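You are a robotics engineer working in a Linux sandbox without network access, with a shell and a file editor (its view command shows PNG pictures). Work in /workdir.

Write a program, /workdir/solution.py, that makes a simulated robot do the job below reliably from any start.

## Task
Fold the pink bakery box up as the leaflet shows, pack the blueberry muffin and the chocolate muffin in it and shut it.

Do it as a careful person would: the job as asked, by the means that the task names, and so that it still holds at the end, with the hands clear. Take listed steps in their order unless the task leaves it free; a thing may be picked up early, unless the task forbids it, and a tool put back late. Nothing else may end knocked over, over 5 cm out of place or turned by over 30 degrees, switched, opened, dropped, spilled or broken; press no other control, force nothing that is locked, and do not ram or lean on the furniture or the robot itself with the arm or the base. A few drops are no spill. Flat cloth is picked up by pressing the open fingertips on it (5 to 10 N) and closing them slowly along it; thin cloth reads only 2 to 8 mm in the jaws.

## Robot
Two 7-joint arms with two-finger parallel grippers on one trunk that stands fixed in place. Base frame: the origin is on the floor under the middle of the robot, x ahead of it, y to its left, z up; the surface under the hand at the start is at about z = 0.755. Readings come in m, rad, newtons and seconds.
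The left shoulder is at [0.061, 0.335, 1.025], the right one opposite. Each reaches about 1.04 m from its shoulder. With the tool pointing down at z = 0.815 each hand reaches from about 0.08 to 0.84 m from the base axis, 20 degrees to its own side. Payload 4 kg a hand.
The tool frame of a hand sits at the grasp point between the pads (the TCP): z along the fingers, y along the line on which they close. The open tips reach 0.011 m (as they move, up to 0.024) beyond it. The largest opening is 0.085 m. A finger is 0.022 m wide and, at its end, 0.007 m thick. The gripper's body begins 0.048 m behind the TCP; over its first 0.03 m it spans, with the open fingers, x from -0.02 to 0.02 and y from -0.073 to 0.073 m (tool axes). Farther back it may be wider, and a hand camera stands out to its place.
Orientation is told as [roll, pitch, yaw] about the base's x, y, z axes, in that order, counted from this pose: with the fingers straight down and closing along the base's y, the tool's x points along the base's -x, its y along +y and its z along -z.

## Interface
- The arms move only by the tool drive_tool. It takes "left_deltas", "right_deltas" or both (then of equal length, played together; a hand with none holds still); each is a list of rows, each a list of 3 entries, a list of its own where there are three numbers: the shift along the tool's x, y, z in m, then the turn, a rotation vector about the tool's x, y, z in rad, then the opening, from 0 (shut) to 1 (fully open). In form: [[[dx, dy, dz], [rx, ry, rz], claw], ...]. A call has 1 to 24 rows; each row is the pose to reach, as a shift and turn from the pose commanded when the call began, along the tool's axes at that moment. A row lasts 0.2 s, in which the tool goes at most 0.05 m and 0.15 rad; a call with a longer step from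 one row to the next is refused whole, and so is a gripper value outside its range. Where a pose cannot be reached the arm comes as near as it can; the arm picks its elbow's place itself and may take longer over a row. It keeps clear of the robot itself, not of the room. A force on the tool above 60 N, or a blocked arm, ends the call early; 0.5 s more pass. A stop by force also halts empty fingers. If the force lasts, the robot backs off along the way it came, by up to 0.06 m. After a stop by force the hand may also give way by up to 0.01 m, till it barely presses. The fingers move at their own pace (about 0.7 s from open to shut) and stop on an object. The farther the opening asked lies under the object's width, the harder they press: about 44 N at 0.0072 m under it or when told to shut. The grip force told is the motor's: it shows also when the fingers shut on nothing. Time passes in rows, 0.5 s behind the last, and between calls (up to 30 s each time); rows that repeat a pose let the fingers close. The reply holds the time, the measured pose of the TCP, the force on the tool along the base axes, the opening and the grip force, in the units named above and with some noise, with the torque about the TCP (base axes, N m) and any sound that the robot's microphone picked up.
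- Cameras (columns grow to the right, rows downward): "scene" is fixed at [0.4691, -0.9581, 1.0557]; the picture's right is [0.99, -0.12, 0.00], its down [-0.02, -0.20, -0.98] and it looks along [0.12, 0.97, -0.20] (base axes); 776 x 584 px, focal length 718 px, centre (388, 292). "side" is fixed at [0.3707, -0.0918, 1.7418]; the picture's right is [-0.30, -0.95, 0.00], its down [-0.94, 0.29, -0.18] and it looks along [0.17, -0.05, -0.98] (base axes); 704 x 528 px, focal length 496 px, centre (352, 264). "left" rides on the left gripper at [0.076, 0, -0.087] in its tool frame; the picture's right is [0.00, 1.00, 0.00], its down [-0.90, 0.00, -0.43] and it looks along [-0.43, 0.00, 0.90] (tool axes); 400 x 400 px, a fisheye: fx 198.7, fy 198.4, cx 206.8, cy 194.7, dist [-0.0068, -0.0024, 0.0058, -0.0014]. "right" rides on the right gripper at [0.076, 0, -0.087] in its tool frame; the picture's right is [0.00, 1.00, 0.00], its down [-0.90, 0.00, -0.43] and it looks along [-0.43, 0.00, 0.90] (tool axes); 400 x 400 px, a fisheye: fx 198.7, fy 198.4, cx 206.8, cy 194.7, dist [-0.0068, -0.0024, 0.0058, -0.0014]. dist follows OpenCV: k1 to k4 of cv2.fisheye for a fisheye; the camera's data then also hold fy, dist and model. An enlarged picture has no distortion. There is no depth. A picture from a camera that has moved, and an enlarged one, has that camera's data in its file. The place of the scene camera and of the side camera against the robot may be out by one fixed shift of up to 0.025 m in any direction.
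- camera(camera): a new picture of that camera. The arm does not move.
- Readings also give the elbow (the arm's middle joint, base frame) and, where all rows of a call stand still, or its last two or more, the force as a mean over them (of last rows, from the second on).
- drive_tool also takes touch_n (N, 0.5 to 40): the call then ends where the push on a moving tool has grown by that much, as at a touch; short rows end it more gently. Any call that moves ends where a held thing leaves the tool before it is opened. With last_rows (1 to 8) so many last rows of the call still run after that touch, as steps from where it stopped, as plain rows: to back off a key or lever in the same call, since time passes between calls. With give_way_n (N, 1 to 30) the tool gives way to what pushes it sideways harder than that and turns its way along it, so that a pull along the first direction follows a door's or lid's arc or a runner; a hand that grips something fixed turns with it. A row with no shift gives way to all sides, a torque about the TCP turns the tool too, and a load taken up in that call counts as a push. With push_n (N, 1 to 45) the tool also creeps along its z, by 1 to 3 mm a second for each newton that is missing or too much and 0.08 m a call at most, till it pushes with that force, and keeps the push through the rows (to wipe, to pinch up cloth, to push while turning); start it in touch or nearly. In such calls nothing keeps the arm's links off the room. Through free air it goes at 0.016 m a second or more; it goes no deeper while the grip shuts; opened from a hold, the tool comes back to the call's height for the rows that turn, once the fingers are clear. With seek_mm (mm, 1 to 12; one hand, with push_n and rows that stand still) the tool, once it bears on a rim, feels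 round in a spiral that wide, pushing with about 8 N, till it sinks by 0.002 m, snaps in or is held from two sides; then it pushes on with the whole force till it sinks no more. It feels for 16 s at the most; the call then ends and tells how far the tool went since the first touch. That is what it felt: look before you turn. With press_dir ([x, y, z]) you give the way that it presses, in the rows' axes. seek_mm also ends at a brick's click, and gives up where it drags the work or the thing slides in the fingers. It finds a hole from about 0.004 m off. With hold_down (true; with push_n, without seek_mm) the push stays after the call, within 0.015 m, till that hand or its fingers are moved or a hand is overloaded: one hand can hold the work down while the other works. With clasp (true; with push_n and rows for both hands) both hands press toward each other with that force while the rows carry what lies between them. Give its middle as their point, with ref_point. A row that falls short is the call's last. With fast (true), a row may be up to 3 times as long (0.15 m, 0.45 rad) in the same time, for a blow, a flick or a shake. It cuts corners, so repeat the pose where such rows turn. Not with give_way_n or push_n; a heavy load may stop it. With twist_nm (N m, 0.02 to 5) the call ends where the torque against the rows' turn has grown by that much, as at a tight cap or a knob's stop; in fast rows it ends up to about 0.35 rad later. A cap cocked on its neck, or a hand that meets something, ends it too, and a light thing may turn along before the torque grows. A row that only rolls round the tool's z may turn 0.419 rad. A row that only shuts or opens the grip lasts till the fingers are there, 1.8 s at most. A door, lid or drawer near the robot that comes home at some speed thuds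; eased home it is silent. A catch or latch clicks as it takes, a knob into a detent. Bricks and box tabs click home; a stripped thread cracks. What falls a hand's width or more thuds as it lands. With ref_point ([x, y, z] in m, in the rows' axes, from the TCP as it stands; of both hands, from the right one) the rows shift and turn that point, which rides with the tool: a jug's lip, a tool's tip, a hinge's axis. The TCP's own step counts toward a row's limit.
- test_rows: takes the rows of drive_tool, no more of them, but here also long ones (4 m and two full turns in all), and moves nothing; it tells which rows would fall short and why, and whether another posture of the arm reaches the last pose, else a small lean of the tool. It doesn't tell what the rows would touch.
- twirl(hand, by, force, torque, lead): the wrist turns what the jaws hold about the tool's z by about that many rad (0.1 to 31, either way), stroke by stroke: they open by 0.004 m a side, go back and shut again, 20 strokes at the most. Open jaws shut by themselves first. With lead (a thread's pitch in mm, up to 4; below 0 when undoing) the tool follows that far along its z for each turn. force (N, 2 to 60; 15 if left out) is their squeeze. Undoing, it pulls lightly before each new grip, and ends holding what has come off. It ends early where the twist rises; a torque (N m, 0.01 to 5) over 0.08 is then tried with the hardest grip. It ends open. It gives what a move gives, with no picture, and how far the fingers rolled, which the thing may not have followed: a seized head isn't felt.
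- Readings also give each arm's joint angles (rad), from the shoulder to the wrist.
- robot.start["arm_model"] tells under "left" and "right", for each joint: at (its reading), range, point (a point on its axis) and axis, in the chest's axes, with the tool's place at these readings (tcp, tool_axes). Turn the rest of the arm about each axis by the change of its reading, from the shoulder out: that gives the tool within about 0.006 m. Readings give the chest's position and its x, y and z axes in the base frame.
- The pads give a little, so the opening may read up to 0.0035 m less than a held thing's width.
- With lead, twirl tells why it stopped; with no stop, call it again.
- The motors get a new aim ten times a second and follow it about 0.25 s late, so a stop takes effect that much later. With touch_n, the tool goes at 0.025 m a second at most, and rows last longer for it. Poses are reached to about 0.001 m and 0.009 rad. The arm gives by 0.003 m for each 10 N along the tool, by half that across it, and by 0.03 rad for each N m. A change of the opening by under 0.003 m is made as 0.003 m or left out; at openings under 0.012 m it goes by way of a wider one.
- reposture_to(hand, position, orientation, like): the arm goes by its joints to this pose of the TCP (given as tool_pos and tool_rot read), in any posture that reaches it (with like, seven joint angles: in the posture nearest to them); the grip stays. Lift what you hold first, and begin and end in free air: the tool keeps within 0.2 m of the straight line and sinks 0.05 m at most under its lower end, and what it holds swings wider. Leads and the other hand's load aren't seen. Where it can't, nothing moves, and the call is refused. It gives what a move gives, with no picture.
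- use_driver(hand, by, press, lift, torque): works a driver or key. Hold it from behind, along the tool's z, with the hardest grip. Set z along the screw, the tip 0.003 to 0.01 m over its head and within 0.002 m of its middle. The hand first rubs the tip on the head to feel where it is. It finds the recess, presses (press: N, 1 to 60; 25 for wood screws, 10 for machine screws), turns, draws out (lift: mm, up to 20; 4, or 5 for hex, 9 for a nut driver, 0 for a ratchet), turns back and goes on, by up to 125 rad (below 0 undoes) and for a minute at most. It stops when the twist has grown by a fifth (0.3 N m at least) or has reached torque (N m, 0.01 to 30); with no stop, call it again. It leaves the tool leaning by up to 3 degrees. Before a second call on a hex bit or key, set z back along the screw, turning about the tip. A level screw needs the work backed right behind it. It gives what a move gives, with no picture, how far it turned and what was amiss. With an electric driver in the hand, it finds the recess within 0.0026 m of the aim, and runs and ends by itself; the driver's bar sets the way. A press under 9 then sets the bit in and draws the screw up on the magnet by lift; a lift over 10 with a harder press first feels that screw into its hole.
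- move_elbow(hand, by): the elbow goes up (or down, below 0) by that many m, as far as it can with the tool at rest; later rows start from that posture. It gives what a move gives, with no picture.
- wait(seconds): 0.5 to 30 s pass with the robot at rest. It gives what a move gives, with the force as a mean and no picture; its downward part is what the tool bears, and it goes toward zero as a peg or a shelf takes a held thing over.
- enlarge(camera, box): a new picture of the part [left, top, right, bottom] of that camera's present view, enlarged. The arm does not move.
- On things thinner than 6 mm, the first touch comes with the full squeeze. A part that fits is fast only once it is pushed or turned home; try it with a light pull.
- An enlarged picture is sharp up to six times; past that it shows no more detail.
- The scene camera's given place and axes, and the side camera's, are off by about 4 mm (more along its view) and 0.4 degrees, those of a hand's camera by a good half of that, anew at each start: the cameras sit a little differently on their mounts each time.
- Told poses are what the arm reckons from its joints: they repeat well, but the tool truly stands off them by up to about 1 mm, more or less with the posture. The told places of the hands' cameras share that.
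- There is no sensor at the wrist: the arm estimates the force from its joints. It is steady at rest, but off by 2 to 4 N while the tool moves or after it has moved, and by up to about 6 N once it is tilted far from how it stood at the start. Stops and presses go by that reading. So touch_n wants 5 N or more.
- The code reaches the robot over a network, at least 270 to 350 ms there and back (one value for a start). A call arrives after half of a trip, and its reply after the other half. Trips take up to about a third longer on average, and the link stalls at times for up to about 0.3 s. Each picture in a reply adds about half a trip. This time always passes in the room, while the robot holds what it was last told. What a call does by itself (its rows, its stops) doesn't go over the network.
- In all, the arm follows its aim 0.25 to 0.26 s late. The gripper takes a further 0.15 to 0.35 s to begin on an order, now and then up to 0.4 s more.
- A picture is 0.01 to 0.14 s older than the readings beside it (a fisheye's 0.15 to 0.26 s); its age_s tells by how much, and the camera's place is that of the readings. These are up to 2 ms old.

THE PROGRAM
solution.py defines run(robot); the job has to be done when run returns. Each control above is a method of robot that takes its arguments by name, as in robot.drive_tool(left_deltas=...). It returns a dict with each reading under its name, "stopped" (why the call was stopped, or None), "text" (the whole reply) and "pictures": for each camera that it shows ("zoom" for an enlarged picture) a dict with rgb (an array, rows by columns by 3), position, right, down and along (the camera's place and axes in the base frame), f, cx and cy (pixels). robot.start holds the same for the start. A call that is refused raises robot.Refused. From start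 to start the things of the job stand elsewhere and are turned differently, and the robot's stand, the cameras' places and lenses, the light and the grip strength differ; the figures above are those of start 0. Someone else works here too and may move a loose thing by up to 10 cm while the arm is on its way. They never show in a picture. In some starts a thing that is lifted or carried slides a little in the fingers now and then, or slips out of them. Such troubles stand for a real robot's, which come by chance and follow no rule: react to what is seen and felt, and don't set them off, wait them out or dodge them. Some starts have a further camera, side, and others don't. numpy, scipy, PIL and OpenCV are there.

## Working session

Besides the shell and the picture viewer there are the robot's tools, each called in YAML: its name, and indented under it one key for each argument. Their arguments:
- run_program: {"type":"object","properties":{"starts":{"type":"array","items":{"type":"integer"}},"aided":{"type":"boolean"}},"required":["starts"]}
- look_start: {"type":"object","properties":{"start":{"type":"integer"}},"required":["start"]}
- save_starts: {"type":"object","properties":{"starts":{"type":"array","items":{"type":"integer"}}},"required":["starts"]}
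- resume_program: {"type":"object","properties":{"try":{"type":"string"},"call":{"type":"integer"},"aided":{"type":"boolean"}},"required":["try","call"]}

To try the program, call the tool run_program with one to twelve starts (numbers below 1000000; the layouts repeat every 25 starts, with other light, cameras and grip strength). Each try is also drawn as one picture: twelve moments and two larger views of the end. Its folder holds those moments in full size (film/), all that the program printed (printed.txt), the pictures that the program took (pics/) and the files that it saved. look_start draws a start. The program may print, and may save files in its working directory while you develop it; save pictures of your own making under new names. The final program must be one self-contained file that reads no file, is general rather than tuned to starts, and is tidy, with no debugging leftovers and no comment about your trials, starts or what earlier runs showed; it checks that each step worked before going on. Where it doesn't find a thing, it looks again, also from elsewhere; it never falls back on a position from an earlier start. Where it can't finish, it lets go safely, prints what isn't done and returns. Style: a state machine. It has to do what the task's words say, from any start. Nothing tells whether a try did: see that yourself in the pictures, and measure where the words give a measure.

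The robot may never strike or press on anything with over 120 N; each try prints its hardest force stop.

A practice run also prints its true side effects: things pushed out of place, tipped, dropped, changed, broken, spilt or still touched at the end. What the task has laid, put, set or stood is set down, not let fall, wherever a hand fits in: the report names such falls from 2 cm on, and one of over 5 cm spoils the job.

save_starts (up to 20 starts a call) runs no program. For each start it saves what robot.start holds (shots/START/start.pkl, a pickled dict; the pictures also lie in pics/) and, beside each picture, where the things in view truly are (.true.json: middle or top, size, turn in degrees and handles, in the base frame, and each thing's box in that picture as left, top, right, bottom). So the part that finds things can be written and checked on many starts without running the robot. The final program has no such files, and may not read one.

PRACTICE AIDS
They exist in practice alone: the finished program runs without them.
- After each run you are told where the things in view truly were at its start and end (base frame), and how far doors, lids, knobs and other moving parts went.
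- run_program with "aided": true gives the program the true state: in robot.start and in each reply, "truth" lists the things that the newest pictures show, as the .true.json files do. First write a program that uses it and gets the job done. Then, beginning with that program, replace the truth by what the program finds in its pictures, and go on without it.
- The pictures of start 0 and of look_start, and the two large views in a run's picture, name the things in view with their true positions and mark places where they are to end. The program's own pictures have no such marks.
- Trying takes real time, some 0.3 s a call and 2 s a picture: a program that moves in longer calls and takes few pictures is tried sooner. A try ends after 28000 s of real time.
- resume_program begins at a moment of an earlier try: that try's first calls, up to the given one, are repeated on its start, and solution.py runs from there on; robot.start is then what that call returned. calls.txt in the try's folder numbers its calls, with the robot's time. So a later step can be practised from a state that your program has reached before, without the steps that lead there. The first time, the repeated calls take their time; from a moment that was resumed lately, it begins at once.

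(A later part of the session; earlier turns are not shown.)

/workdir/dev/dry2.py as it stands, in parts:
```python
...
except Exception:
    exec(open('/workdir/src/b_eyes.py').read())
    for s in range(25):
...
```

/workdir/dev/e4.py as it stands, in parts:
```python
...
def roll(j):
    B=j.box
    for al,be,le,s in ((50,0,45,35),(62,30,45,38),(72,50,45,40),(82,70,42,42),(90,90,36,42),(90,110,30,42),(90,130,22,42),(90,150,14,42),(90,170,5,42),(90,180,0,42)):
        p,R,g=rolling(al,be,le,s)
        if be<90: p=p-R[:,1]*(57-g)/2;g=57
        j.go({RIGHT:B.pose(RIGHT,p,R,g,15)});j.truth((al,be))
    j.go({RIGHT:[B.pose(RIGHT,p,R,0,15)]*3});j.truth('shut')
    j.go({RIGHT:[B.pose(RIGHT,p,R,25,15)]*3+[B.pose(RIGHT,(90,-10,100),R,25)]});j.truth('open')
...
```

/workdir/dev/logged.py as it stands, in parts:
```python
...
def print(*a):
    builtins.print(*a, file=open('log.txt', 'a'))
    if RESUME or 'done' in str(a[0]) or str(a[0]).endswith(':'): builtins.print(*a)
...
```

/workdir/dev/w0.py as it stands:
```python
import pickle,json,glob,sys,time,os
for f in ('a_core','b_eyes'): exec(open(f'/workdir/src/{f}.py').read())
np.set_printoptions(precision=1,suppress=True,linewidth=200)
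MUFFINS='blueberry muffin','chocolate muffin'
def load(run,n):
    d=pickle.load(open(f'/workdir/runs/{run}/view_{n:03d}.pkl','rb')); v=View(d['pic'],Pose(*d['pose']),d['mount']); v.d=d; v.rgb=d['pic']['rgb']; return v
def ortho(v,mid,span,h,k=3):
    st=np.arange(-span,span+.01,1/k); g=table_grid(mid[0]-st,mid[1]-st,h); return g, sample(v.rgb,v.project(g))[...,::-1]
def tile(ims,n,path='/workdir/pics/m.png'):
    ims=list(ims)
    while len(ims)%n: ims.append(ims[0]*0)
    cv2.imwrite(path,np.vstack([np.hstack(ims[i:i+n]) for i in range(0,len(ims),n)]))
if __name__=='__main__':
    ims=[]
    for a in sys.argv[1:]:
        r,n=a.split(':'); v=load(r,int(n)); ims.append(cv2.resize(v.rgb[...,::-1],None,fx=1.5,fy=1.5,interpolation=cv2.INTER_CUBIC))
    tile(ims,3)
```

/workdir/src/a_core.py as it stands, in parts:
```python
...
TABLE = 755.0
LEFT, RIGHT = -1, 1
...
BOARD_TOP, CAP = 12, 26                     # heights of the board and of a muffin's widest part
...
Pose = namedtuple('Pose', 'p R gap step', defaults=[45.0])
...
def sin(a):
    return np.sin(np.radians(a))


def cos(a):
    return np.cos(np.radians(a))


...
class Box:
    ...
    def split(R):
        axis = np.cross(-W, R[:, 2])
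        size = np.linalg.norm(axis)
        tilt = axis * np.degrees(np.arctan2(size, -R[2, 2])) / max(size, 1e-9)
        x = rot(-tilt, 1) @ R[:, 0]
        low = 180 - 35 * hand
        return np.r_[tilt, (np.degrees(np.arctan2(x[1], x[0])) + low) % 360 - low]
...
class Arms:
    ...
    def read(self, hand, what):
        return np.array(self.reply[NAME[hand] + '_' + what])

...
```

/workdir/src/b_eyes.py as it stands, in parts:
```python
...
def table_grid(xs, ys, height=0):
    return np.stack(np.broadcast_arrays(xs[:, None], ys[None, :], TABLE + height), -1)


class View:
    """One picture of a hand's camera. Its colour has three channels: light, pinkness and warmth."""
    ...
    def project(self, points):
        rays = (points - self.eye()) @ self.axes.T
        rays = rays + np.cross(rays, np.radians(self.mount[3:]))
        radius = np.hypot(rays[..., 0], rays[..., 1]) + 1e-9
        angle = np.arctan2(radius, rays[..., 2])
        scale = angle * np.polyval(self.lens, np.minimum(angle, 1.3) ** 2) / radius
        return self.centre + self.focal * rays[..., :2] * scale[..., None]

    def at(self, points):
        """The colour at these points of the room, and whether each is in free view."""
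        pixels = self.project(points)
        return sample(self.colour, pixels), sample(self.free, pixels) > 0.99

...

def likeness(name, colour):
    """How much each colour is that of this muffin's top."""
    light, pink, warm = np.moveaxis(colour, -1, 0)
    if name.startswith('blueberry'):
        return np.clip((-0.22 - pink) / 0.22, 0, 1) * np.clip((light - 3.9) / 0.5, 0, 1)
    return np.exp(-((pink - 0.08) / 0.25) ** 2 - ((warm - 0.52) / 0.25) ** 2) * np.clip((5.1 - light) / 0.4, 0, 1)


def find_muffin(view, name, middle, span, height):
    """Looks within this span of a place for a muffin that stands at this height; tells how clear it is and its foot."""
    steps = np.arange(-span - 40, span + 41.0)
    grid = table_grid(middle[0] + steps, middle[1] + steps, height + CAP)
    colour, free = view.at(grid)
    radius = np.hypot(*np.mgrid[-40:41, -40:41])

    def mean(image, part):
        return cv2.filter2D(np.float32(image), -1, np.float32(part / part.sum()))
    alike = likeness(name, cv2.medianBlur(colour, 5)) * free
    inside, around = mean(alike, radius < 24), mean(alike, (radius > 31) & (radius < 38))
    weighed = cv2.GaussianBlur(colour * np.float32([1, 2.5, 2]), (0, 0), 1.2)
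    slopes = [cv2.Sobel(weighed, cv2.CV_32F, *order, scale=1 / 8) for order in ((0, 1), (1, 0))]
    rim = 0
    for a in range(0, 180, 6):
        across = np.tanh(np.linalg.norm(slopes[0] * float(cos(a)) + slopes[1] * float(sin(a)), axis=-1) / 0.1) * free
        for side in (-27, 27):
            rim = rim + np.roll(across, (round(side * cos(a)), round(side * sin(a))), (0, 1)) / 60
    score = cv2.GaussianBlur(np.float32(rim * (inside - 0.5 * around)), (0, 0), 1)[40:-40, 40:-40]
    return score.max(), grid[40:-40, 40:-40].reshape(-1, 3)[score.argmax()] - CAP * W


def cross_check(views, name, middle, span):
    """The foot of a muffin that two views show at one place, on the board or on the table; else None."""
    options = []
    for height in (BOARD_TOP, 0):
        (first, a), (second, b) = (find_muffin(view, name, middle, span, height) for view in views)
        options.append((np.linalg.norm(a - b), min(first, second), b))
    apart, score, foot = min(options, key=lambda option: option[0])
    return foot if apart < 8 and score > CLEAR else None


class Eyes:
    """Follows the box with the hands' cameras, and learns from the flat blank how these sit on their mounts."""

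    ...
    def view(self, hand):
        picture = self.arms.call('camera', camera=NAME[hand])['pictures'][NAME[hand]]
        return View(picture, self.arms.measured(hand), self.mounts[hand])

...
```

View /workdir/pics/m.png

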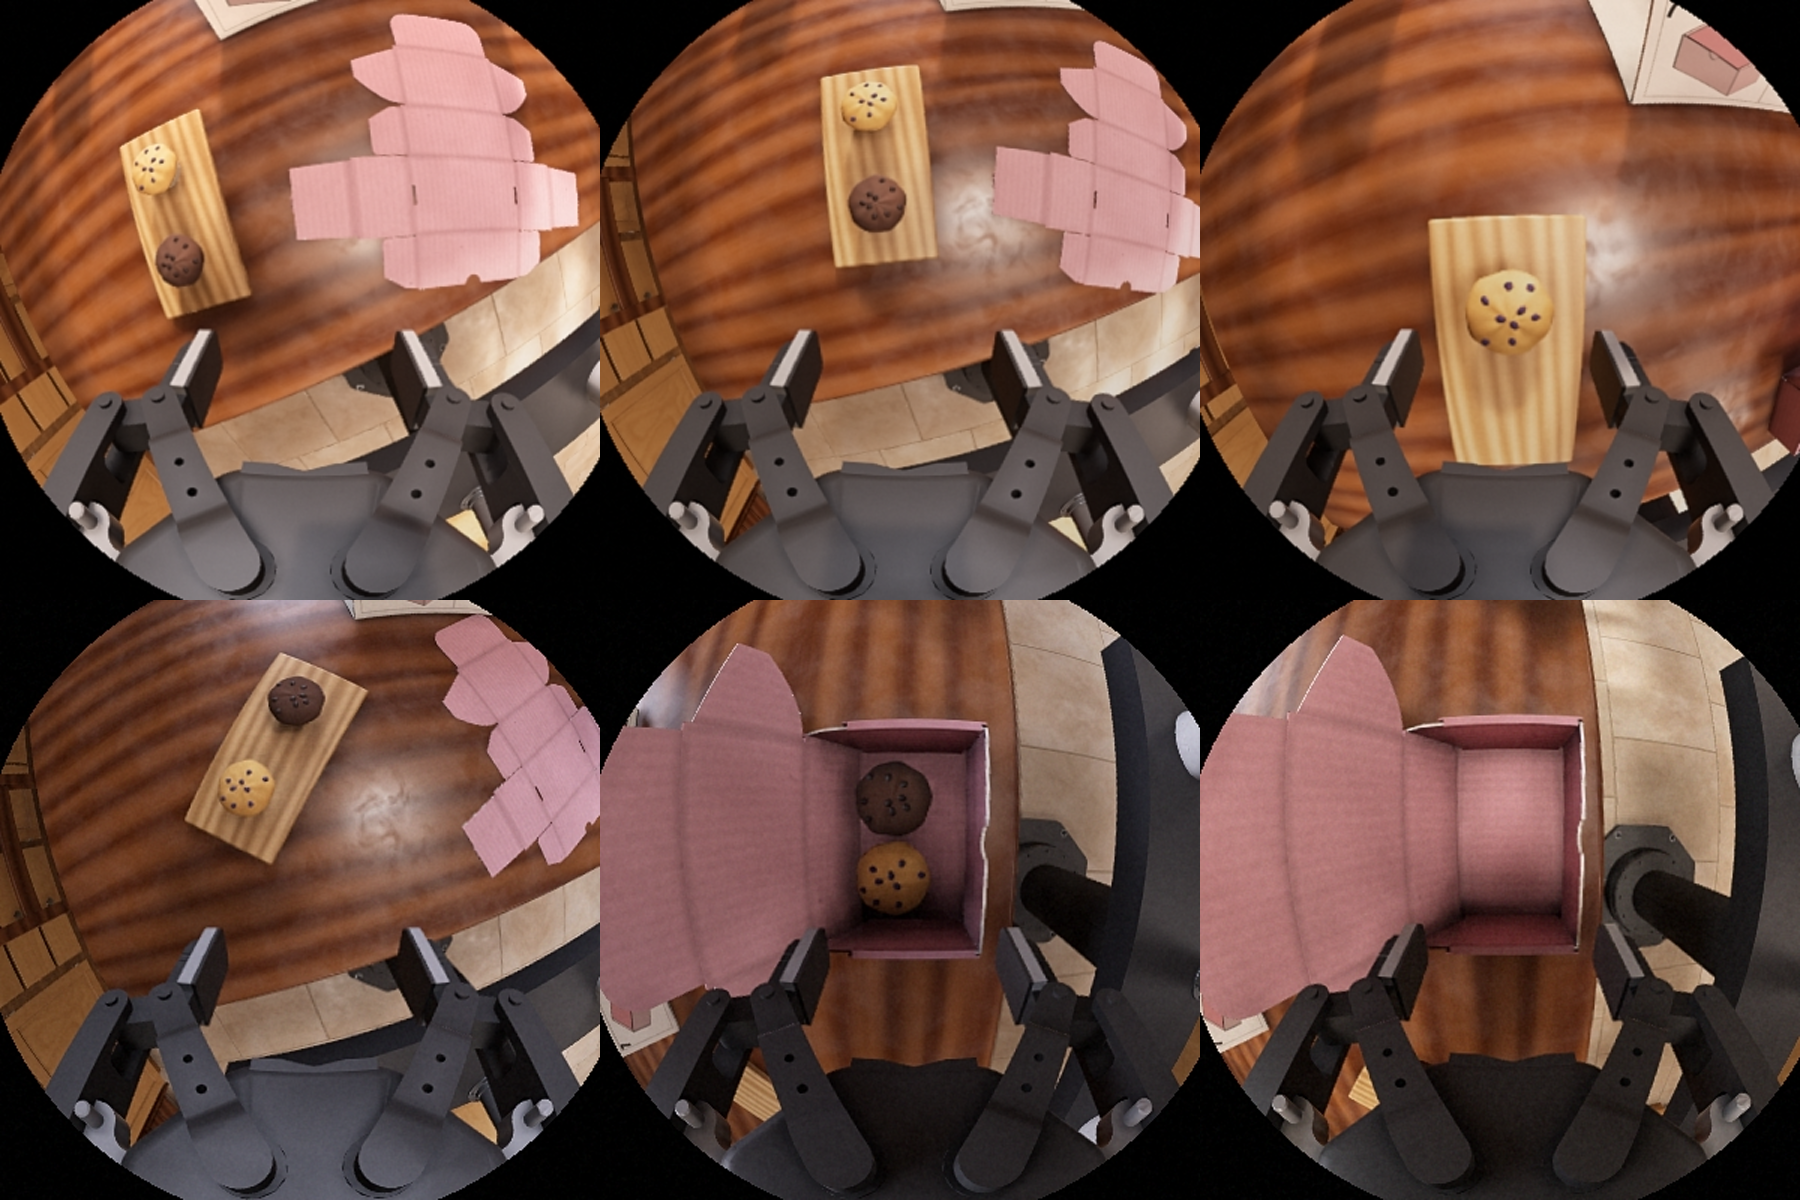

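```bash
cd /workdir && f(){ echo == $1; awk -v a=$2 -v b=$3 '$1>=a && $1<=b' runs/$1/joints.txt | sed 's/^\([0-9]*\) .*\] \(\[[^]]*\]\) \[[^]]*\] W \([^ ]* [^ ]*\).*/\1 \2 \3/' | tr '\n' ';'; echo; }; f 058_start3 160 168; f 058_start3 180 188; f 058_start5 110 118; f 058_start5 130 139; f 058_start6 112 120; f 058_start6 132 141; f 058_start8 118 126; f 058_start8 138 146; sed -n 133,143p runs/058_start3/calls.txt | cut -c1-200; ls runs/058_start3/film
```

```text
== 058_start3
160 [-1.1, -1.8, -2.3] 0.0576 0.1;161 [-1.4, -0.6, -2.3] 0.0484 2.6;163 [-2.2, -1.7, -1.8] 0.0484 1.9;164 [-1.6, 0.1, -2.5] 0.0484 1.8;165 [-2.1, -0.5, -0.2] 0.0484 2.1;166 [-1.5, -0.6, -2.6] 0.0556 0.0;167 [-2.2, -1.4, -3.1] 0.0 17.6;
== 058_start3
180 [-0.9, 0.4, -1.8] 0.0576 0.0;181 [-0.6, 0.3, -1.2] 0.0476 2.2;183 [-1.1, -0.3, -3.0] 0.0476 2.1;184 [-2.2, -0.7, -1.1] 0.0476 2.1;185 [-0.9, -1.7, 0.8] 0.0476 2.8;186 [-0.8, -0.5, -2.9] 0.0564 0.0;187 [-2.4, -1.9, -2.7] 0.0 17.7;
== 058_start5
110 [-0.5, 0.2, -0.5] 0.058 0.2;111 [-0.4, 0.4, -0.9] 0.0489 2.6;113 [-0.9, -0.5, -1.9] 0.0489 3.5;114 [0.4, -0.1, 1.2] 0.0489 3.0;115 [0.8, -0.6, 1.8] 0.0489 3.0;116 [-0.2, 0.3, 0.3] 0.0559 0.0;117 [-0.2, -0.3, 0.6] 0.0 18.9;
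== 058_start5
130 [0.5, -0.6, 0.0] 0.0585 0.0;131 [0.3, 0.4, 0.1] 0.0567 0.1;132 [0.5, 0.4, 0.3] 0.0489 3.0;134 [0.3, 0.6, -1.2] 0.0489 3.1;135 [-0.6, -0.4, 1.7] 0.0489 3.7;136 [-1.7, 0.3, 1.1] 0.0489 3.2;137 [0.6, -0.2, -0.8] 0.0559 0.0;138 [0.6, 1.4, -0.4] 0.0 20.7;
== 058_start6
112 [0.2, -0.9, 1.9] 0.0584 0.1;113 [-0.7, -0.2, 0.9] 0.0476 1.5;115 [-1.2, -0.3, 0.2] 0.0476 1.8;116 [-0.8, 1.8, 0.1] 0.0476 2.1;117 [0.1, -0.8, -0.1] 0.0476 1.3;118 [-0.8, -1.2, 0.7] 0.0564 0.1;119 [-2.3, 0.1, -0.6] 0.0 21.4;
== 058_start6
132 [1.2, 0.2, 0.0] 0.0584 0.1;133 [0.4, -1.5, -0.7] 0.048 1.2;134 [0.3, -1.5, -1.1] 0.048 1.3;136 [1.6, -2.3, 0.1] 0.048 1.6;137 [0.3, -0.3, 0.5] 0.048 1.5;138 [-0.8, -1.1, 1.4] 0.048 1.6;139 [-0.8, -0.9, 2.1] 0.0564 0.2;140 [-0.8, -1.0, 0.1] 0.0 21.5;
== 058_start8
118 [1.1, -0.2, 1.4] 0.0583 0.0;119 [0.4, -1.1, 4.2] 0.0481 3.3;121 [0.4, 0.3, -0.9] 0.0481 3.2;122 [0.6, 0.0, -0.5] 0.0481 2.9;123 [0.4, -0.3, 0.6] 0.0481 2.8;124 [0.6, 0.7, 0.2] 0.0564 0.0;125 [1.6, -2.6, -0.6] 0.0 33.3;
== 058_start8
138 [-0.4, -0.5, 1.3] 0.0581 0.1;139 [1.3, 0.5, 2.6] 0.0467 5.4;141 [-0.5, -0.6, 0.0] 0.0467 4.5;142 [0.6, 0.3, 1.1] 0.0467 4.8;143 [1.8, 0.5, 3.4] 0.0467 4.9;144 [-0.1, 1.5, -0.1] 0.0559 0.1;145 [-0.1, -0.6, -0.8] 0.0 30.5;
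133 403.4 s camera
134 405.8 s drive_tool
135 408.2 s drive_tool
136 409.6 s drive_tool
137 411.2 s drive_tool
138 412.7 s wait
139 415.3 s drive_tool
140 420.9 s drive_tool
141 422.8 s drive_tool
142 426.4 s drive_tool
143 429.2 s drive_tool
00_0s.png
01_31s.png
02_59s.png
03_94s.png
04_128s.png
05_169s.png
06_217s.png
07_276s.png
08_346s.png
09_430s.png
10_533s.png
11_633s.png
```

```bash
cd /workdir && for r in runs/050_* runs/05[1-5]_*; do echo -n "$r: "; awk '{w=$(NF-3); if (w>0.040 && w<0.0545 && $(NF-1)<0.002) printf "%s:%.1f/%s ", $1, w*1000, $(NF-2)}' $r/joints.txt; echo; done; cat runs/05[1-5]_*/log.txt | cut -c1-220 | head -120
```

```text
runs/050_start28: 
runs/050_start30: 
runs/050_start31: 
runs/050_start33: 
runs/050_start36: 
runs/050_start37: 
runs/050_start41: 
runs/050_start44: 
runs/051_start44: 
runs/052_start44: 117:52.0/0.2 118:48.4/2.0 119:46.4/1.2 120:46.4/1.6 121:43.6/1.6 122:43.6/1.9 123:40.8/2.3 124:46.4/2.2 
runs/053_start44: 117:52.0/0.2 118:48.4/2.1 119:46.4/1.2 
runs/054_start44: 117:52.0/0.1 118:48.8/1.8 119:46.0/4.3 125:46.0/4.1 126:46.0/4.2 130:46.8/3.2 135:46.0/0.5 140:45.6/3.2 
runs/055_start44: 117:49.2/1.1 119:49.2/1.5 120:49.2/1.1 121:49.2/1.2 124:47.2/2.3 126:47.2/3.0 127:47.2/2.7 128:47.2/2.3 131:46.8/2.8 133:46.8/2.4 134:46.8/3.2 135:46.8/3.1 138:48.8/1.7 140:48.8/1.2 141:48.8/1.4 142:48.8/1.1 145:48.0/1.5 147:48.0/0.8 148:48.0/1.7 149:48.0/1.5 152:46.8/3.1 154:46.8/1.8 155:46.8/2.4 156:46.8/2.2 159:49.2/0.7 161:49.2/1.3 162:49.2/1.6 163:49.2/1.0 166:46.8/2.4 168:46.8/2.1 169:46.8/1.7 170:46.8/2.5 173:45.2/4.7 175:45.2/3.7 176:45.2/3.4 177:45.2/4.3 180:49.2/1.0 182:49.2/1.0 183:49.2/0.9 184:49.2/1.1 187:48.0/1.7 189:48.0/1.9 190:48.0/1.9 191:48.0/1.1 194:46.8/3.1 196:46.8/2.3 197:46.8/2.4 198:46.8/2.9 201:48.8/1.2 203:48.8/0.9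 204:48.8/1.4 205:48.8/1.1 208:48.4/2.1 210:48.0/1.9 211:48.0/1.5 212:48.0/1.1 215:47.2/2.8 217:46.8/2.1 218:46.8/2.2 219:46.8/2.4 
('gap', 55, 4) 312.8 w 0.0552 F 0.0 [-0.9, 1.4, -0.7] 
   wait 314.1 w 0.0552 F 0.1 [-0.9, 1.4, -0.7] 
   wait 315.4 w 0.0552 F 0.0 [-0.9, 1.3, -0.7] 
('gap', 51.9, 4) 317.0 w 0.052 F 0.0 [-0.8, 1.4, -0.6] 
   wait 318.3 w 0.052 F 0.1 [-0.9, 1.3, -0.7] 
   wait 319.6 w 0.052 F 0.0 [-0.9, 1.4, -0.7] 
('gap', 48.8, 4) 321.2 w 0.0488 F 2.5 [-1.1, 1.4, 1.3] 
   wait 322.5 w 0.0488 F 1.5 [-0.5, 1.2, 1.0] 
   wait 323.8 w 0.0488 F 2.0 [-0.4, 1.1, 0.8] 
('gap', 45.7, 4) 325.8 w 0.046 F 4.2 [-1.4, 1.6, 0.7] 
   wait 327.1 w 0.046 F 3.5 [-1.4, 1.6, 0.8] 
   wait 328.4 w 0.046 F 3.4 [-1.3, 1.5, 0.8] 
('gap', 60, 4) 330.4 w 0.0604 F 0.1 [-0.5, 1.3, -0.6] 
   wait 331.8 w 0.0604 F 0.1 [-0.6, 1.4, -0.6] 
   wait 333.1 w 0.0604 F 0.0 [-0.6, 1.5, -0.6] 
('gap', 53.5, 1) 334.3 w 0.0532 F 0.1 [-0.6, 1.4, -0.6] 
   wait 335.6 w 0.0532 F 0.1 [-0.6, 1.4, -0.6] 
   wait 336.9 w 0.0532 F 0.1 [-0.6, 1.4, -0.6] 
('gap', 50.3, 1) 338.4 w 0.0492 F 1.1 [-0.9, 1.7, 0.4] 
   wait 339.7 w 0.0492 F 1.4 [-0.9, 1.7, 0.6] 
   wait 341.0 w 0.0492 F 1.5 [-0.8, 1.7, 0.6] 
('gap', 47.1, 1) 342.2 w 0.0472 F 2.2 [-0.7, 1.5, 0.2] 
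   wait 343.5 w 0.0472 F 3.0 [-0.9, 1.6, 0.6] 
   wait 344.8 w 0.0472 F 2.7 [-0.9, 1.5, 0.5] 
('gap', 60, 4) 346.8 w 0.0596 F 0.0 [-0.6, 1.5, 0.0] 
   wait 348.1 w 0.0596 F 0.1 [-0.7, 1.5, -0.1] 
   wait 349.4 w 0.0596 F 0.1 [-0.6, 1.5, 0.0] 
('gap', 47, 1) 350.8 w 0.0476 F 2.3 [-1.2, 1.8, 1.8] 
   wait 352.1 w 0.0476 F 2.1 [-1.0, 1.6, 2.1] 
   wait 353.4 w 0.0476 F 2.1 [-0.8, 1.5, 2.2] 
('gap', 60, 4) 355.7 w 0.0604 F 0.0 [-0.7, 1.0, 0.2] 
   wait 357.0 w 0.0604 F 0.1 [-0.7, 1.1, 0.2] 
   wait 358.3 w 0.0604 F 0.1 [-0.6, 1.0, 0.2] 
114 309.0 10 ask 75.0 w 0.0752 F 0.0 [-0.8, 1.3, -0.5] [0.5274, 0.1348, 0.8817]  [[530.0, 133.0, 787.0, 0]]
    {'blue': [530, 133, 767, 0], 'choc': [629, 122, 767, 0]}
116 310.9 3 ask 75.0 w 0.0752 F 0.1 [0.3, 1.5, 0.3] [0.5274, 0.1347, 0.7989]  [[530.0, 133.0, 787.0, 0]]
117 313.1 4 ask 51.9 w 0.052 F 0.2 [0.2, 1.6, -0.1] [0.5269, 0.1345, 0.7991]  [[530.0, 134.0, 787.0, 0]]
118 314.7 4 ask 48.8 w 0.0484 F 2.0 [-0.1, 1.7, 0.8] [0.5268, 0.1344, 0.7998]  [[530.0, 133.0, 787.0, 0]]
STOP 119 stopped in row 4 (left hand): the held thing left the tool; the commanded pose is now the measured one
  TXT 119 ['stopped in row 4 (left hand): the held thing left the tool; the commanded pose is now the measured one']
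119 316.8 4 ask 45.7 w 0.0464 F 1.2 [-0.4, 1.7, -0.8] [0.5265, 0.1346, 0.7986] stopped in row 4 (left hand): the held t [[530.0, 133.0, 787.0, 0]]
120 317.8 1 ask 45.7 w 0.0464 F 1.6 [-0.4, 1.7, -0.8] [0.5265, 0.1346, 0.7985]  [[530.0, 133.0, 787.0, 0]]
STOP 121 stopped in row 4 (left hand): the held thing left the tool; the commanded pose is now the measured one
  TXT 121 ['stopped in row 4 (left hand): the held thing left the tool; the commanded pose is now the measured one']
121 319.9 4 ask 42.6 w 0.0436 F 1.6 [-1.0, 2.0, -0.8] [0.5276, 0.1342, 0.7986] stopped in row 4 (left hand): the held t [[532.0, 133.0, 787.0, 0]]
122 320.9 1 ask 42.6 w 0.0436 F 1.9 [-1.2, 1.6, -0.8] [0.5276, 0.1343, 0.7985]  [[532.0, 133.0, 787.0, 0]]
STOP 123 stopped in row 4 (left hand): the held thing left the tool; the commanded pose is now the measured one
  TXT 123 ['stopped in row 4 (left hand): the held thing left the tool; the commanded pose is now the measured one']
123 323.3 4 ask 39.5 w 0.0408 F 2.3 [-1.2, 1.5, -0.6] [0.5275, 0.1343, 0.7991] stopped in row 4 (left hand): the held t [[532.0, 133.0, 787.0, 0]]
124 325.2 1 ask 39.5 w 0.0464 F 2.2 [-1.3, 1.8, -0.4] [0.5272, 0.1341, 0.7991]  [[532.0, 133.0, 787.0, 0]]
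the muffin is not between the fingers
time_s: 325.2
left_tool_pos: [0.5272, 0.1341, 0.7991]
left_tool_rot: [0.004, 0.211, 2.733]
left_contact_force: [-1.3, 1.8, -0.4]
left_ft_torque: [-0.23, -0.3, -0.28]
left_width: 0.0464
left_grasp_force: 2.2
left_joint angles: [0.148, 0.698, -0.358, 1.848, 0.517, 0.464, -0.442]
left_elbow: [0.3269, 0.2959, 1.3481]
right_tool_pos: [0.446, -0.3986, 0.8968]
right_tool_rot: [-0.005, 0.785, -1.558]
right_contact_force: [-0.1, 2.6, 1.4]
right_ft_torque: [-0.49, 0.09, 0.22]
right_width: 0.0
right_grasp_force: 27.1
right_joint angles: [-1.281, 1.148, -1.285, 1.669, 0.325, 1.19, 1.618]
right_elbow: [0.1591, -0.6982, 1.2031]
left joints allow a turn about the tool's z of: [4.014, -4.014]
chest position: [0.0002, 0.0001, 1.0248]
chest axes: [[1.0, 0.0, 0.0], [0.0, 1.0, 0.0], [0.0, 0.0, 1.0]]
('gap', 51.9, 4) 313.1 w 0.052 F 0.2 -0.1 
('gap', 48.8, 4) 314.7 w 0.0484 F 2.1 1.0 
  TXT 119 ['stopped in row 4 (left hand): the held thing left the tool; the commanded pose is now the measured one']
('gap', 45.7, 4) 316.8 w 0.0464 F 1.2 -0.8 row 4 
   wait 318.1 w 0.0464 F 1.6 -0.8 
   wait 319.4 w 0.0464 F 1.7 -0.8 
   wait 320.7 w 0.0464 F 1.3 -0.9 
('gap', 51.9, 4) 313.1 w 0.052 F 0.1 0.6 
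('gap', 48.8, 4) 314.7 w 0.0488 F 1.8 2.2 
('gap', 45.7, 4) 316.7 w 0.046 F 4.3 3.1 
   wait 318.0 w 0.046 F 3.9 3.1 
   wait 319.3 w 0.046 F 4.2 3.2 
   wait 320.6 w 0.046 F 3.7 3.1 
   wait 322.4 w 0.046 F 4.0 3.1 
('gap', 45.7, 4) 324.0 w 0.046 F 4.1 3.1 
('gap', 45.7, 4) 325.6 w 0.046 F 4.2 3.2 
('gap', 56, 4) 328.1 w 0.0564 F 0.0 1.3 
('gap', 45.7, 8) 331.3 w 0.0468 F 3.2 3.7 
   wait 332.6 w 0.0468 F 3.3 3.7 
   wait 333.9 w 0.0468 F 2.8 3.7 
('gap', 56, 4) 336.4 w 0.056 F 0.0 0.8 
  TXT 135 ['stopped in row 6 (left hand): the held thing left the tool; the commanded pose is now the measured one']
('gap', 45.7, 8) 338.7 w 0.046 F 0.5 0.3 row 6 
   wait 340.0 w 0.0464 F 2.0 0.3 
   wait 341.3 w 0.0464 F 1.7 0.4 
('gap', 56, 4) 344.0 w 0.0556 F 0.2 0.5 
('gap', 45.7, 1) 345.4 w 0.0456 F 3.2 1.7 
   wait 346.7 w 0.0452 F 2.6 2.1 
   wait 348.0 w 0.0452 F 2.4 2.3 
('gap', 60, 4) 350.4 w 0.06 F 0.0 0.7 
```

```bash
cd /workdir && python3 - <<'EOF'
p='src/b_eyes.py'; s=open(p).read()
a=s.index('def likeness('); b=s.index('def cross_check(')
new='''def find_muffin(view, name, middle, span, height):
    """Looks within this span of a place for a muffin that stands at this height; tells how clear it is and its foot.

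    Its top is a disc with a sharp rim: dull brown, or yellow with dark berries.
    """
    steps = np.arange(-span - 40, span + 41.0)
    grid = table_grid(middle[0] + steps, middle[1] + steps, height + CAP)
    colour, free = view.at(grid)
    light, pink, warm = np.moveaxis(cv2.medianBlur(colour, 5), -1, 0)
    radius = np.hypot(*np.mgrid[-40:41, -40:41])
    disc, ring = radius < 24, (radius > 31) & (radius < 38)

    def mean(image, part):
        return cv2.filter2D(np.float32(image * free), -1, np.float32(part / part.sum()))
    if name.startswith('blueberry'):
        yellow = np.clip((-0.2 - pink) / 0.2, 0, 1) * np.clip((warm - 0.25) / 0.2, 0, 1)
        dark = cv2.morphologyEx(colour[..., 0], cv2.MORPH_BLACKHAT, np.ones((11, 11)))
        berries = np.clip((dark - 0.25) / 0.3, 0, 1) * cv2.morphologyEx(yellow, cv2.MORPH_CLOSE, np.ones((11, 11)))
        alike = mean(yellow, disc) * np.clip(mean(berries, radius < 20) / 0.08, 0, 1)
    else:
        brown = np.exp(-((pink - 0.08) / 0.25) ** 2 - ((warm - 0.52) / 0.25) ** 2) * np.clip((5.1 - light) / 0.4, 0, 1)
        alike = mean(brown, disc) - 0.5 * mean(brown, ring)
    weighed = cv2.GaussianBlur(colour * np.float32([1, 2.5, 2]), (0, 0), 1.2)
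    slopes = [cv2.Sobel(weighed, cv2.CV_32F, *order, scale=1 / 8) for order in ((0, 1), (1, 0))]
    rim = 0
    for a in range(0, 180, 6):
        across = np.tanh(np.linalg.norm(slopes[0] * float(cos(a)) + slopes[1] * float(sin(a)), axis=-1) / 0.1) * free
        for side in (-27, 27):
            rim = rim + np.roll(across, (round(side * cos(a)), round(side * sin(a))), (0, 1)) / 60
    score = cv2.GaussianBlur(np.float32(rim * alike), (0, 0), 1)[40:-40, 40:-40]
    return score.max(), grid[40:-40, 40:-40].reshape(-1, 3)[score.argmax()] - CAP * W


'''
open(p,'w').write(s[:a]+new+s[b:])
EOF
cat > dev/w1.py <<'EOF'
exec(open('/workdir/dev/w0.py').read().split("\nif __name__")[0])
import collections, multiprocessing as mp
cv2.setNumThreads(1)
def cases():
    for p in ('039','040','043','048','050'):
        for r in sorted(glob.glob(f'/workdir/runs/{p}_*')):
            for f in sorted(glob.glob(r+'/look_*.pkl')): yield ('old',r,f)
    for f in sorted(glob.glob('/workdir/runs/*/view_*.pkl')): yield ('new',os.path.dirname(f),f)
def one(kind,r,f):
    d=pickle.load(open(f,'rb'))
    if kind=='old':
        if d['tag'] not in ('A','hover'): return []
        mount=pickle.load(open(sorted(glob.glob(f'{r}/est_*'))[-1],'rb'))[1][LEFT]; mk=lambda:View(d['pics'][LEFT],Pose(*d['poses'][LEFT]),mount); pose=Pose(*d['poses'][LEFT])
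    else:
        pose=Pose(*d['pose'])
        if d['hand']!=LEFT or abs(pose.gap-75)>3 or MUFFINS[0] not in d['T']: return []
        mk=lambda:View(d['pic'],pose,d['mount'])
    out=[]
    for m in MUFFINS:
        c=np.array(d['T'][m]['centre'])*1000; h=c[2]-20-TABLE; v=mk(); dist=np.linalg.norm(c[:2]-pose.p[:2]); high=pose.p[2]>TABLE+190
        if (not high and dist>100) or not v.at(c[None,None])[1][0,0]: continue
        tag='box' if c[1]<-100 else 'high' if high else 'low'; mid,span=((600,100),300) if high else (c,120)
        sc,p=find_muffin(v,m,mid,span,h)
        v.free=v.free.copy(); cv2.fillConvexPoly(v.free,np.int32(v.project(c+[[30*cos(a),30*sin(a),6] for a in range(0,360,20)])),0); riv,q=find_muffin(v,m,mid,span,h)
        out.append(((kind,tag,m[:4]),(sc,riv,*(p-c)[:2])))
        if np.abs(p-c)[:2].max()>3 or sc<.35 or riv>.25: print(f[14:],tag,m[:4],round(sc,2),round(riv,2),(p-c)[:2],c,q,flush=True)
    return out
if __name__=='__main__':
    res=collections.defaultdict(list)
    with mp.Pool(2) as p:
        for k,v in sum(p.starmap(one,list(cases()),8),[]): res[k].append(v)
    np.set_printoptions(precision=2)
    for k,a in sorted(res.items()): a=np.array(a); print(k,len(a),'mean',a.mean(0),'sd',a.std(0),'min',a.min(0),'max',a.max(0))
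EOF
time python3 dev/w1.py
```

```text
040_start0/look_005.pkl high blue 0.22 0.0 [ 1. -1.] [497.  79. 787.] [532. 400. 767.]
039_start22/look_005.pkl high blue 0.21 0.0 [0. 0.] [478. 162. 787.] [517. 196. 767.]
039_start22/look_005.pkl high choc 0.74 0.26 [ 1. -1.] [577. 152. 787.] [320.  82. 767.]
040_start0/look_104.pkl low blue 0.17 0.13 [49.  2.] [497.  79. 787.] [547.  81. 767.]
039_start7/look_005.pkl high blue 0.04 0.0 [-4.  8.] [643. 113. 787.] [ 300. -200.  767.]
040_start22/look_005.pkl high blue 0.21 0.0 [0. 0.] [478. 162. 787.] [517. 196. 767.]
039_start7/look_005.pkl high choc 0.44 0.3 [-3.  1.] [740. 135. 787.] [558.  59. 767.]
040_start22/look_005.pkl high choc 0.73 0.26 [ 1. -1.] [577. 152. 787.] [320.  82. 767.]
040_start4/look_005.pkl high blue 0.21 0.0 [ 0. -1.] [470. 112. 787.] [367. 257. 767.]
040_start7/look_005.pkl high blue 0.05 0.0 [-4.  8.] [643. 113. 787.] [ 300. -200.  767.]
040_start4/look_005.pkl high choc 0.71 0.33 [ 1. -2.] [569.  97. 787.] [316.  81. 767.]
040_start7/look_005.pkl high choc 0.44 0.3 [-3.  1.] [740. 135. 787.] [558.  59. 767.]
043_start10/look_005.pkl high blue 0.12 0.05 [-1. -3.] [472. 162. 787.] [558. 249. 767.]
043_start10/look_005.pkl high choc 0.62 0.41 [-1. -3.] [563. 205. 787.] [317.  80. 767.]
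043_start18/look_005.pkl high blue 0.01 0.0 [1. 0.] [548. 237. 788.] [503. 219. 768.]
043_start15/look_005.pkl high blue 0.17 0.0 [-3. -2.] [573. 266. 787.] [528. 271. 767.]
043_start18/look_005.pkl high choc 0.76 0.38 [ 2. -4.] [456. 199. 788.] [317.  81. 768.]
043_start15/look_005.pkl high choc 0.61 0.28 [-4. -3.] [661. 219. 787.] [657.  62. 767.]
043_start2/look_005.pkl high blue 0.01 0.0 [-7. 11.] [650.  65. 789.] [608. 155. 769.]
043_start22/look_005.pkl high blue 0.21 0.0 [0. 0.] [478. 162. 787.] [517. 196. 767.]
043_start2/look_005.pkl high choc 0.6 0.36 [-1. -1.] [651. 165. 788.] [321.  81. 768.]
043_start22/look_005.pkl high choc 0.73 0.26 [ 1. -1.] [577. 152. 787.] [320.  82. 767.]
043_start23/look_116.pkl low blue 0.06 0.0 [4. 0.] [498. 259. 787.] [583. 280. 767.]
043_start23/look_005.pkl high blue 0.22 0.0 [ 0. -1.] [498. 259. 787.] [460. 229. 767.]
043_start23/look_116.pkl low choc 0.82 0.25 [2. 1.] [594. 230. 787.] [680. 222. 767.]
043_start23/look_005.pkl high choc 0.76 0.35 [-1. -1.] [594. 230. 787.] [315.  81. 767.]
043_start23/look_141.pkl box blue 0.0 0.0 [0. 7.] [ 407. -134.  767.] [ 300. -200.  747.]
043_start9/look_005.pkl high blue 0.05 0.0 [-2. -2.] [633. 186. 787.] [554. 193. 767.]
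043_start23/look_141.pkl box choc 0.3 0.3 [-66.  41.] [ 482. -217.  777.] [ 416. -176.  757.]
043_start9/look_005.pkl high choc 0.82 0.28 [ 0. -1.] [541. 147. 787.] [314.  80. 767.]
048_start25/look_005.pkl high choc 0.76 0.3 [ 0. -1.] [586.  33. 787.] [317.  82. 767.]
048_start27/look_005.pkl high blue 0.12 0.0 [-2. -1.] [650.  66. 789.] [606. 173. 769.]
048_start32/look_005.pkl high blue 0.07 0.0 [-1.  1.] [643. 113. 787.] [595. 133. 767.]
048_start32/look_005.pkl high choc 0.67 0.25 [-1.  1.] [740. 135. 787.] [320.  84. 767.]
048_start35/look_005.pkl high choc 0.66 0.3 [ 0. -2.] [563. 205. 787.] [320.  81. 767.]
048_start43/look_005.pkl high blue 0.04 0.0 [ 7. 22.] [548. 237. 788.] [501. 250. 768.]
048_start39/look_005.pkl high choc 0.8 0.27 [ 1. -1.] [579. 234. 787.] [599.  -7. 767.]
048_start43/look_005.pkl high choc 0.82 0.31 [ 1. -1.] [455. 199. 788.] [ 636. -104.  768.]
048_start47/look_005.pkl high blue 0.31 0.0 [1. 0.] [478. 162. 787.] [560. 175. 767.]
048_start48/look_005.pkl high blue 0.22 0.01 [ 1. -4.] [498. 259. 787.] [491. 219. 767.]
048_start48/look_005.pkl high choc 0.47 0.42 [-1. -3.] [594. 230. 787.] [320.  83. 767.]
050_start28/look_005.pkl high blue 0.3 0.01 [ 0. -1.] [543. 160. 787.] [520. 207. 767.]
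050_start28/look_005.pkl high choc 0.85 0.26 [-1. -2.] [625. 103. 787.] [315.  81. 767.]
050_start30/look_005.pkl high blue 0.11 0.0 [ 0. -1.] [592. 144. 787.] [564. 200. 767.]
050_start30/look_005.pkl high choc 0.77 0.35 [-1. -2.] [627. 238. 787.] [319.  81. 767.]
050_start31/look_005.pkl high blue 0.12 0.03 [-15.  13.] [686. 186. 787.] [641. 208. 767.]
050_start31/look_005.pkl high choc 0.76 0.3 [ 1. -2.] [588. 206. 787.] [315.  80. 767.]
050_start33/look_005.pkl high blue 0.11 0.03 [ 1. -3.] [565. 231. 787.] [509. 229. 767.]
050_start33/look_005.pkl high choc 0.71 0.35 [ 1. -2.] [633. 158. 787.] [323.  81. 767.]
050_start36/look_005.pkl high blue 0.06 0.0 [ 2. -1.] [472. 190. 787.] [437. 224. 767.]
050_start37/look_005.pkl high blue 0.12 0.05 [-2.  5.] [558. 152. 787.] [475. 265. 767.]
050_start36/look_005.pkl high choc 0.77 0.27 [2. 0.] [570. 174. 787.] [528. -12. 767.]
050_start37/look_005.pkl high choc 0.78 0.38 [ 1. -2.] [485. 220. 787.] [319.  80. 767.]
050_start41/look_005.pkl high blue 0.01 0.0 [-1. -3.] [530. 237. 787.] [514. 270. 767.]
050_start44/look_005.pkl high blue 0.25 0.0 [ 0. -1.] [530. 133. 787.] [485. 161. 767.]
050_start44/look_005.pkl high choc 0.76 0.31 [ 0. -2.] [629. 122. 787.] [316.  80. 767.]
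058_start3/view_006.pkl high blue 0.42 0.0 [ 4. -1.] [543. 160. 787.] [526. 198. 767.]
058_start3/view_131.pkl low blue 0.24 0.01 [9. 9.] [543. 160. 787.] [588. 173. 767.]
058_start3/view_006.pkl high choc 0.87 0.28 [3. 0.] [625. 102. 787.] [636. -59. 767.]
058_start3/view_008.pkl high choc 0.85 0.3 [3. 1.] [625. 102. 787.] [594.  40. 767.]
058_start6/view_006.pkl high blue 0.12 0.0 [-9. 17.] [686. 186. 787.] [638. 184. 767.]
058_start6/view_129.pkl low blue 0.35 0.01 [ 4. 12.] [686. 186. 787.] [724. 215. 767.]
058_start8/view_006.pkl high blue 0.2 0.01 [ 0. -2.] [564. 231. 787.] [523. 216. 767.]
058_start6/view_008.pkl high blue 0.23 0.03 [-10.  14.] [686. 186. 787.] [651. 219. 767.]
058_start8/view_006.pkl high choc 0.63 0.27 [-1. -2.] [633. 158. 787.] [397. -62. 767.]
058_start8/view_008.pkl high blue 0.33 0.0 [ 0. -2.] [564. 231. 787.] [557. 278. 767.]
058_start6/view_010.pkl high blue 0.21 0.0 [-1. 20.] [686. 186. 787.] [566. 225. 767.]
058_start8/view_149.pkl box blue 0.33 0.0 [ 0. -1.] [ 437. -160.  777.] [ 317. -280.  757.]
058_start8/view_129.pkl box choc 0.64 0.26 [2. 1.] [ 436. -218.  777.] [ 351. -184.  757.]
('new', 'box', 'blue') 5 mean [ 0.67  0.    0.2  -0.4 ] sd [0.2 0.  0.4 0.8] min [ 0.33  0.    0.   -1.  ] max [0.88 0.   1.   1.  ]
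('new', 'box', 'choc') 7 mean [0.7  0.2  0.86 0.14] sd [0.07 0.04 0.64 0.64] min [ 0.6   0.13  0.   -1.  ] max [0.82 0.26 2.   1.  ]
('new', 'high', 'blue') 11 mean [ 0.41  0.02 -1.64  4.36] sd [0.21 0.04 4.12 8.03] min [  0.12   0.   -10.    -3.  ] max [ 0.7   0.13  4.   20.  ]
('new', 'high', 'choc') 11 mean [0.72 0.21 0.73 0.64] sd [0.11 0.05 1.48 1.87] min [ 0.52  0.13 -1.   -2.  ] max [0.87 0.3  3.   3.  ]
('new', 'low', 'blue') 11 mean [0.57 0.02 1.82 2.55] sd [0.2  0.03 2.48 3.92] min [ 0.24  0.    0.   -1.  ] max [ 0.88  0.11  9.   12.  ]
('new', 'low', 'choc') 12 mean [0.7  0.17 0.92 0.75] sd [0.13 0.04 0.76 0.83] min [ 0.5   0.09  0.   -2.  ] max [0.92 0.25 2.   1.  ]
('old', 'box', 'blue') 1 mean [0. 0. 0. 7.] sd [0. 0. 0. 0.] min [0. 0. 0. 7.] max [0. 0. 0. 7.]
('old', 'box', 'choc') 1 mean [  0.3   0.3 -66.   41. ] sd [0. 0. 0. 0.] min [  0.3   0.3 -66.   41. ] max [  0.3   0.3 -66.   41. ]
('old', 'high', 'blue') 30 mean [ 0.18  0.01 -0.93  1.3 ] sd [0.14 0.01 3.48 5.6 ] min [  0.01   0.   -15.    -4.  ] max [ 0.58  0.05  7.   22.  ]
('old', 'high', 'choc') 30 mean [ 0.71  0.3  -0.07 -1.3 ] sd [0.11 0.06 1.44 1.16] min [ 0.44  0.2  -4.   -4.  ] max [0.85 0.42 2.   1.  ]
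('old', 'low', 'blue') 21 mean [0.54 0.01 3.29 0.48] sd [ 0.18  0.03 10.27  1.01] min [ 0.06  0.   -1.   -2.  ] max [ 0.74  0.13 49.    2.  ]
('old', 'low', 'choc') 16 mean [0.82 0.16 1.25 0.88] sd [0.08 0.05 0.83 0.78] min [ 0.55  0.07  0.   -1.  ] max [0.92 0.25 3.   2.  ]
real	0m39.968s
user	1m16.221s
sys	0m2.394s
```

```bash
cd /workdir && cat > dev/w2.py <<'EOF'
exec(open('/workdir/dev/w0.py').read().split("\nif __name__")[0])
def old(r,n):
    d=pickle.load(open(f'/workdir/runs/{r}/look_{n:03d}.pkl','rb')); mount=pickle.load(open(sorted(glob.glob(f'/workdir/runs/{r}/est_*'))[-1],'rb'))[1][LEFT]
    v=View(d['pics'][LEFT],Pose(*d['poses'][LEFT]),mount); v.d=d; v.rgb=d['pics'][LEFT]['rgb']; return v
vs=[old('039_start7',5),old('043_start18',5),old('043_start2',5),old('050_start41',5),old('048_start43',5),old('040_start0',104),old('043_start23',116),load('058_start6',6),load('058_start6',129),load('058_start8',149)]
rows=[[],[],[],[]]
for v in vs:
    c=np.array(v.d['T'][MUFFINS[0]]['centre'])*1000; g,rgb=ortho(v,c,60,c[2]-TABLE+6,1); col,free=v.at(g)
    light,pink,warm=np.moveaxis(cv2.medianBlur(col,5),-1,0)
    yellow = np.clip((-0.2 - pink) / 0.2, 0, 1) * np.clip((warm - 0.25) / 0.2, 0, 1)
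    dark = cv2.morphologyEx(col[..., 0], cv2.MORPH_BLACKHAT, np.ones((11, 11)))
    cold = cv2.morphologyEx(col[..., 2], cv2.MORPH_BLACKHAT, np.ones((11, 11)))
    for r,im in zip(rows,(rgb,yellow,dark*2,cold*2)): r.append(cv2.resize(im if im.ndim==3 else cv2.cvtColor(np.uint8(np.clip(im,0,1)*255),cv2.COLOR_GRAY2BGR),None,fx=1.5,fy=1.5))
tile(sum(rows,[]),len(vs))
EOF
python3 dev/w2.py
```

```text
(no output)
```

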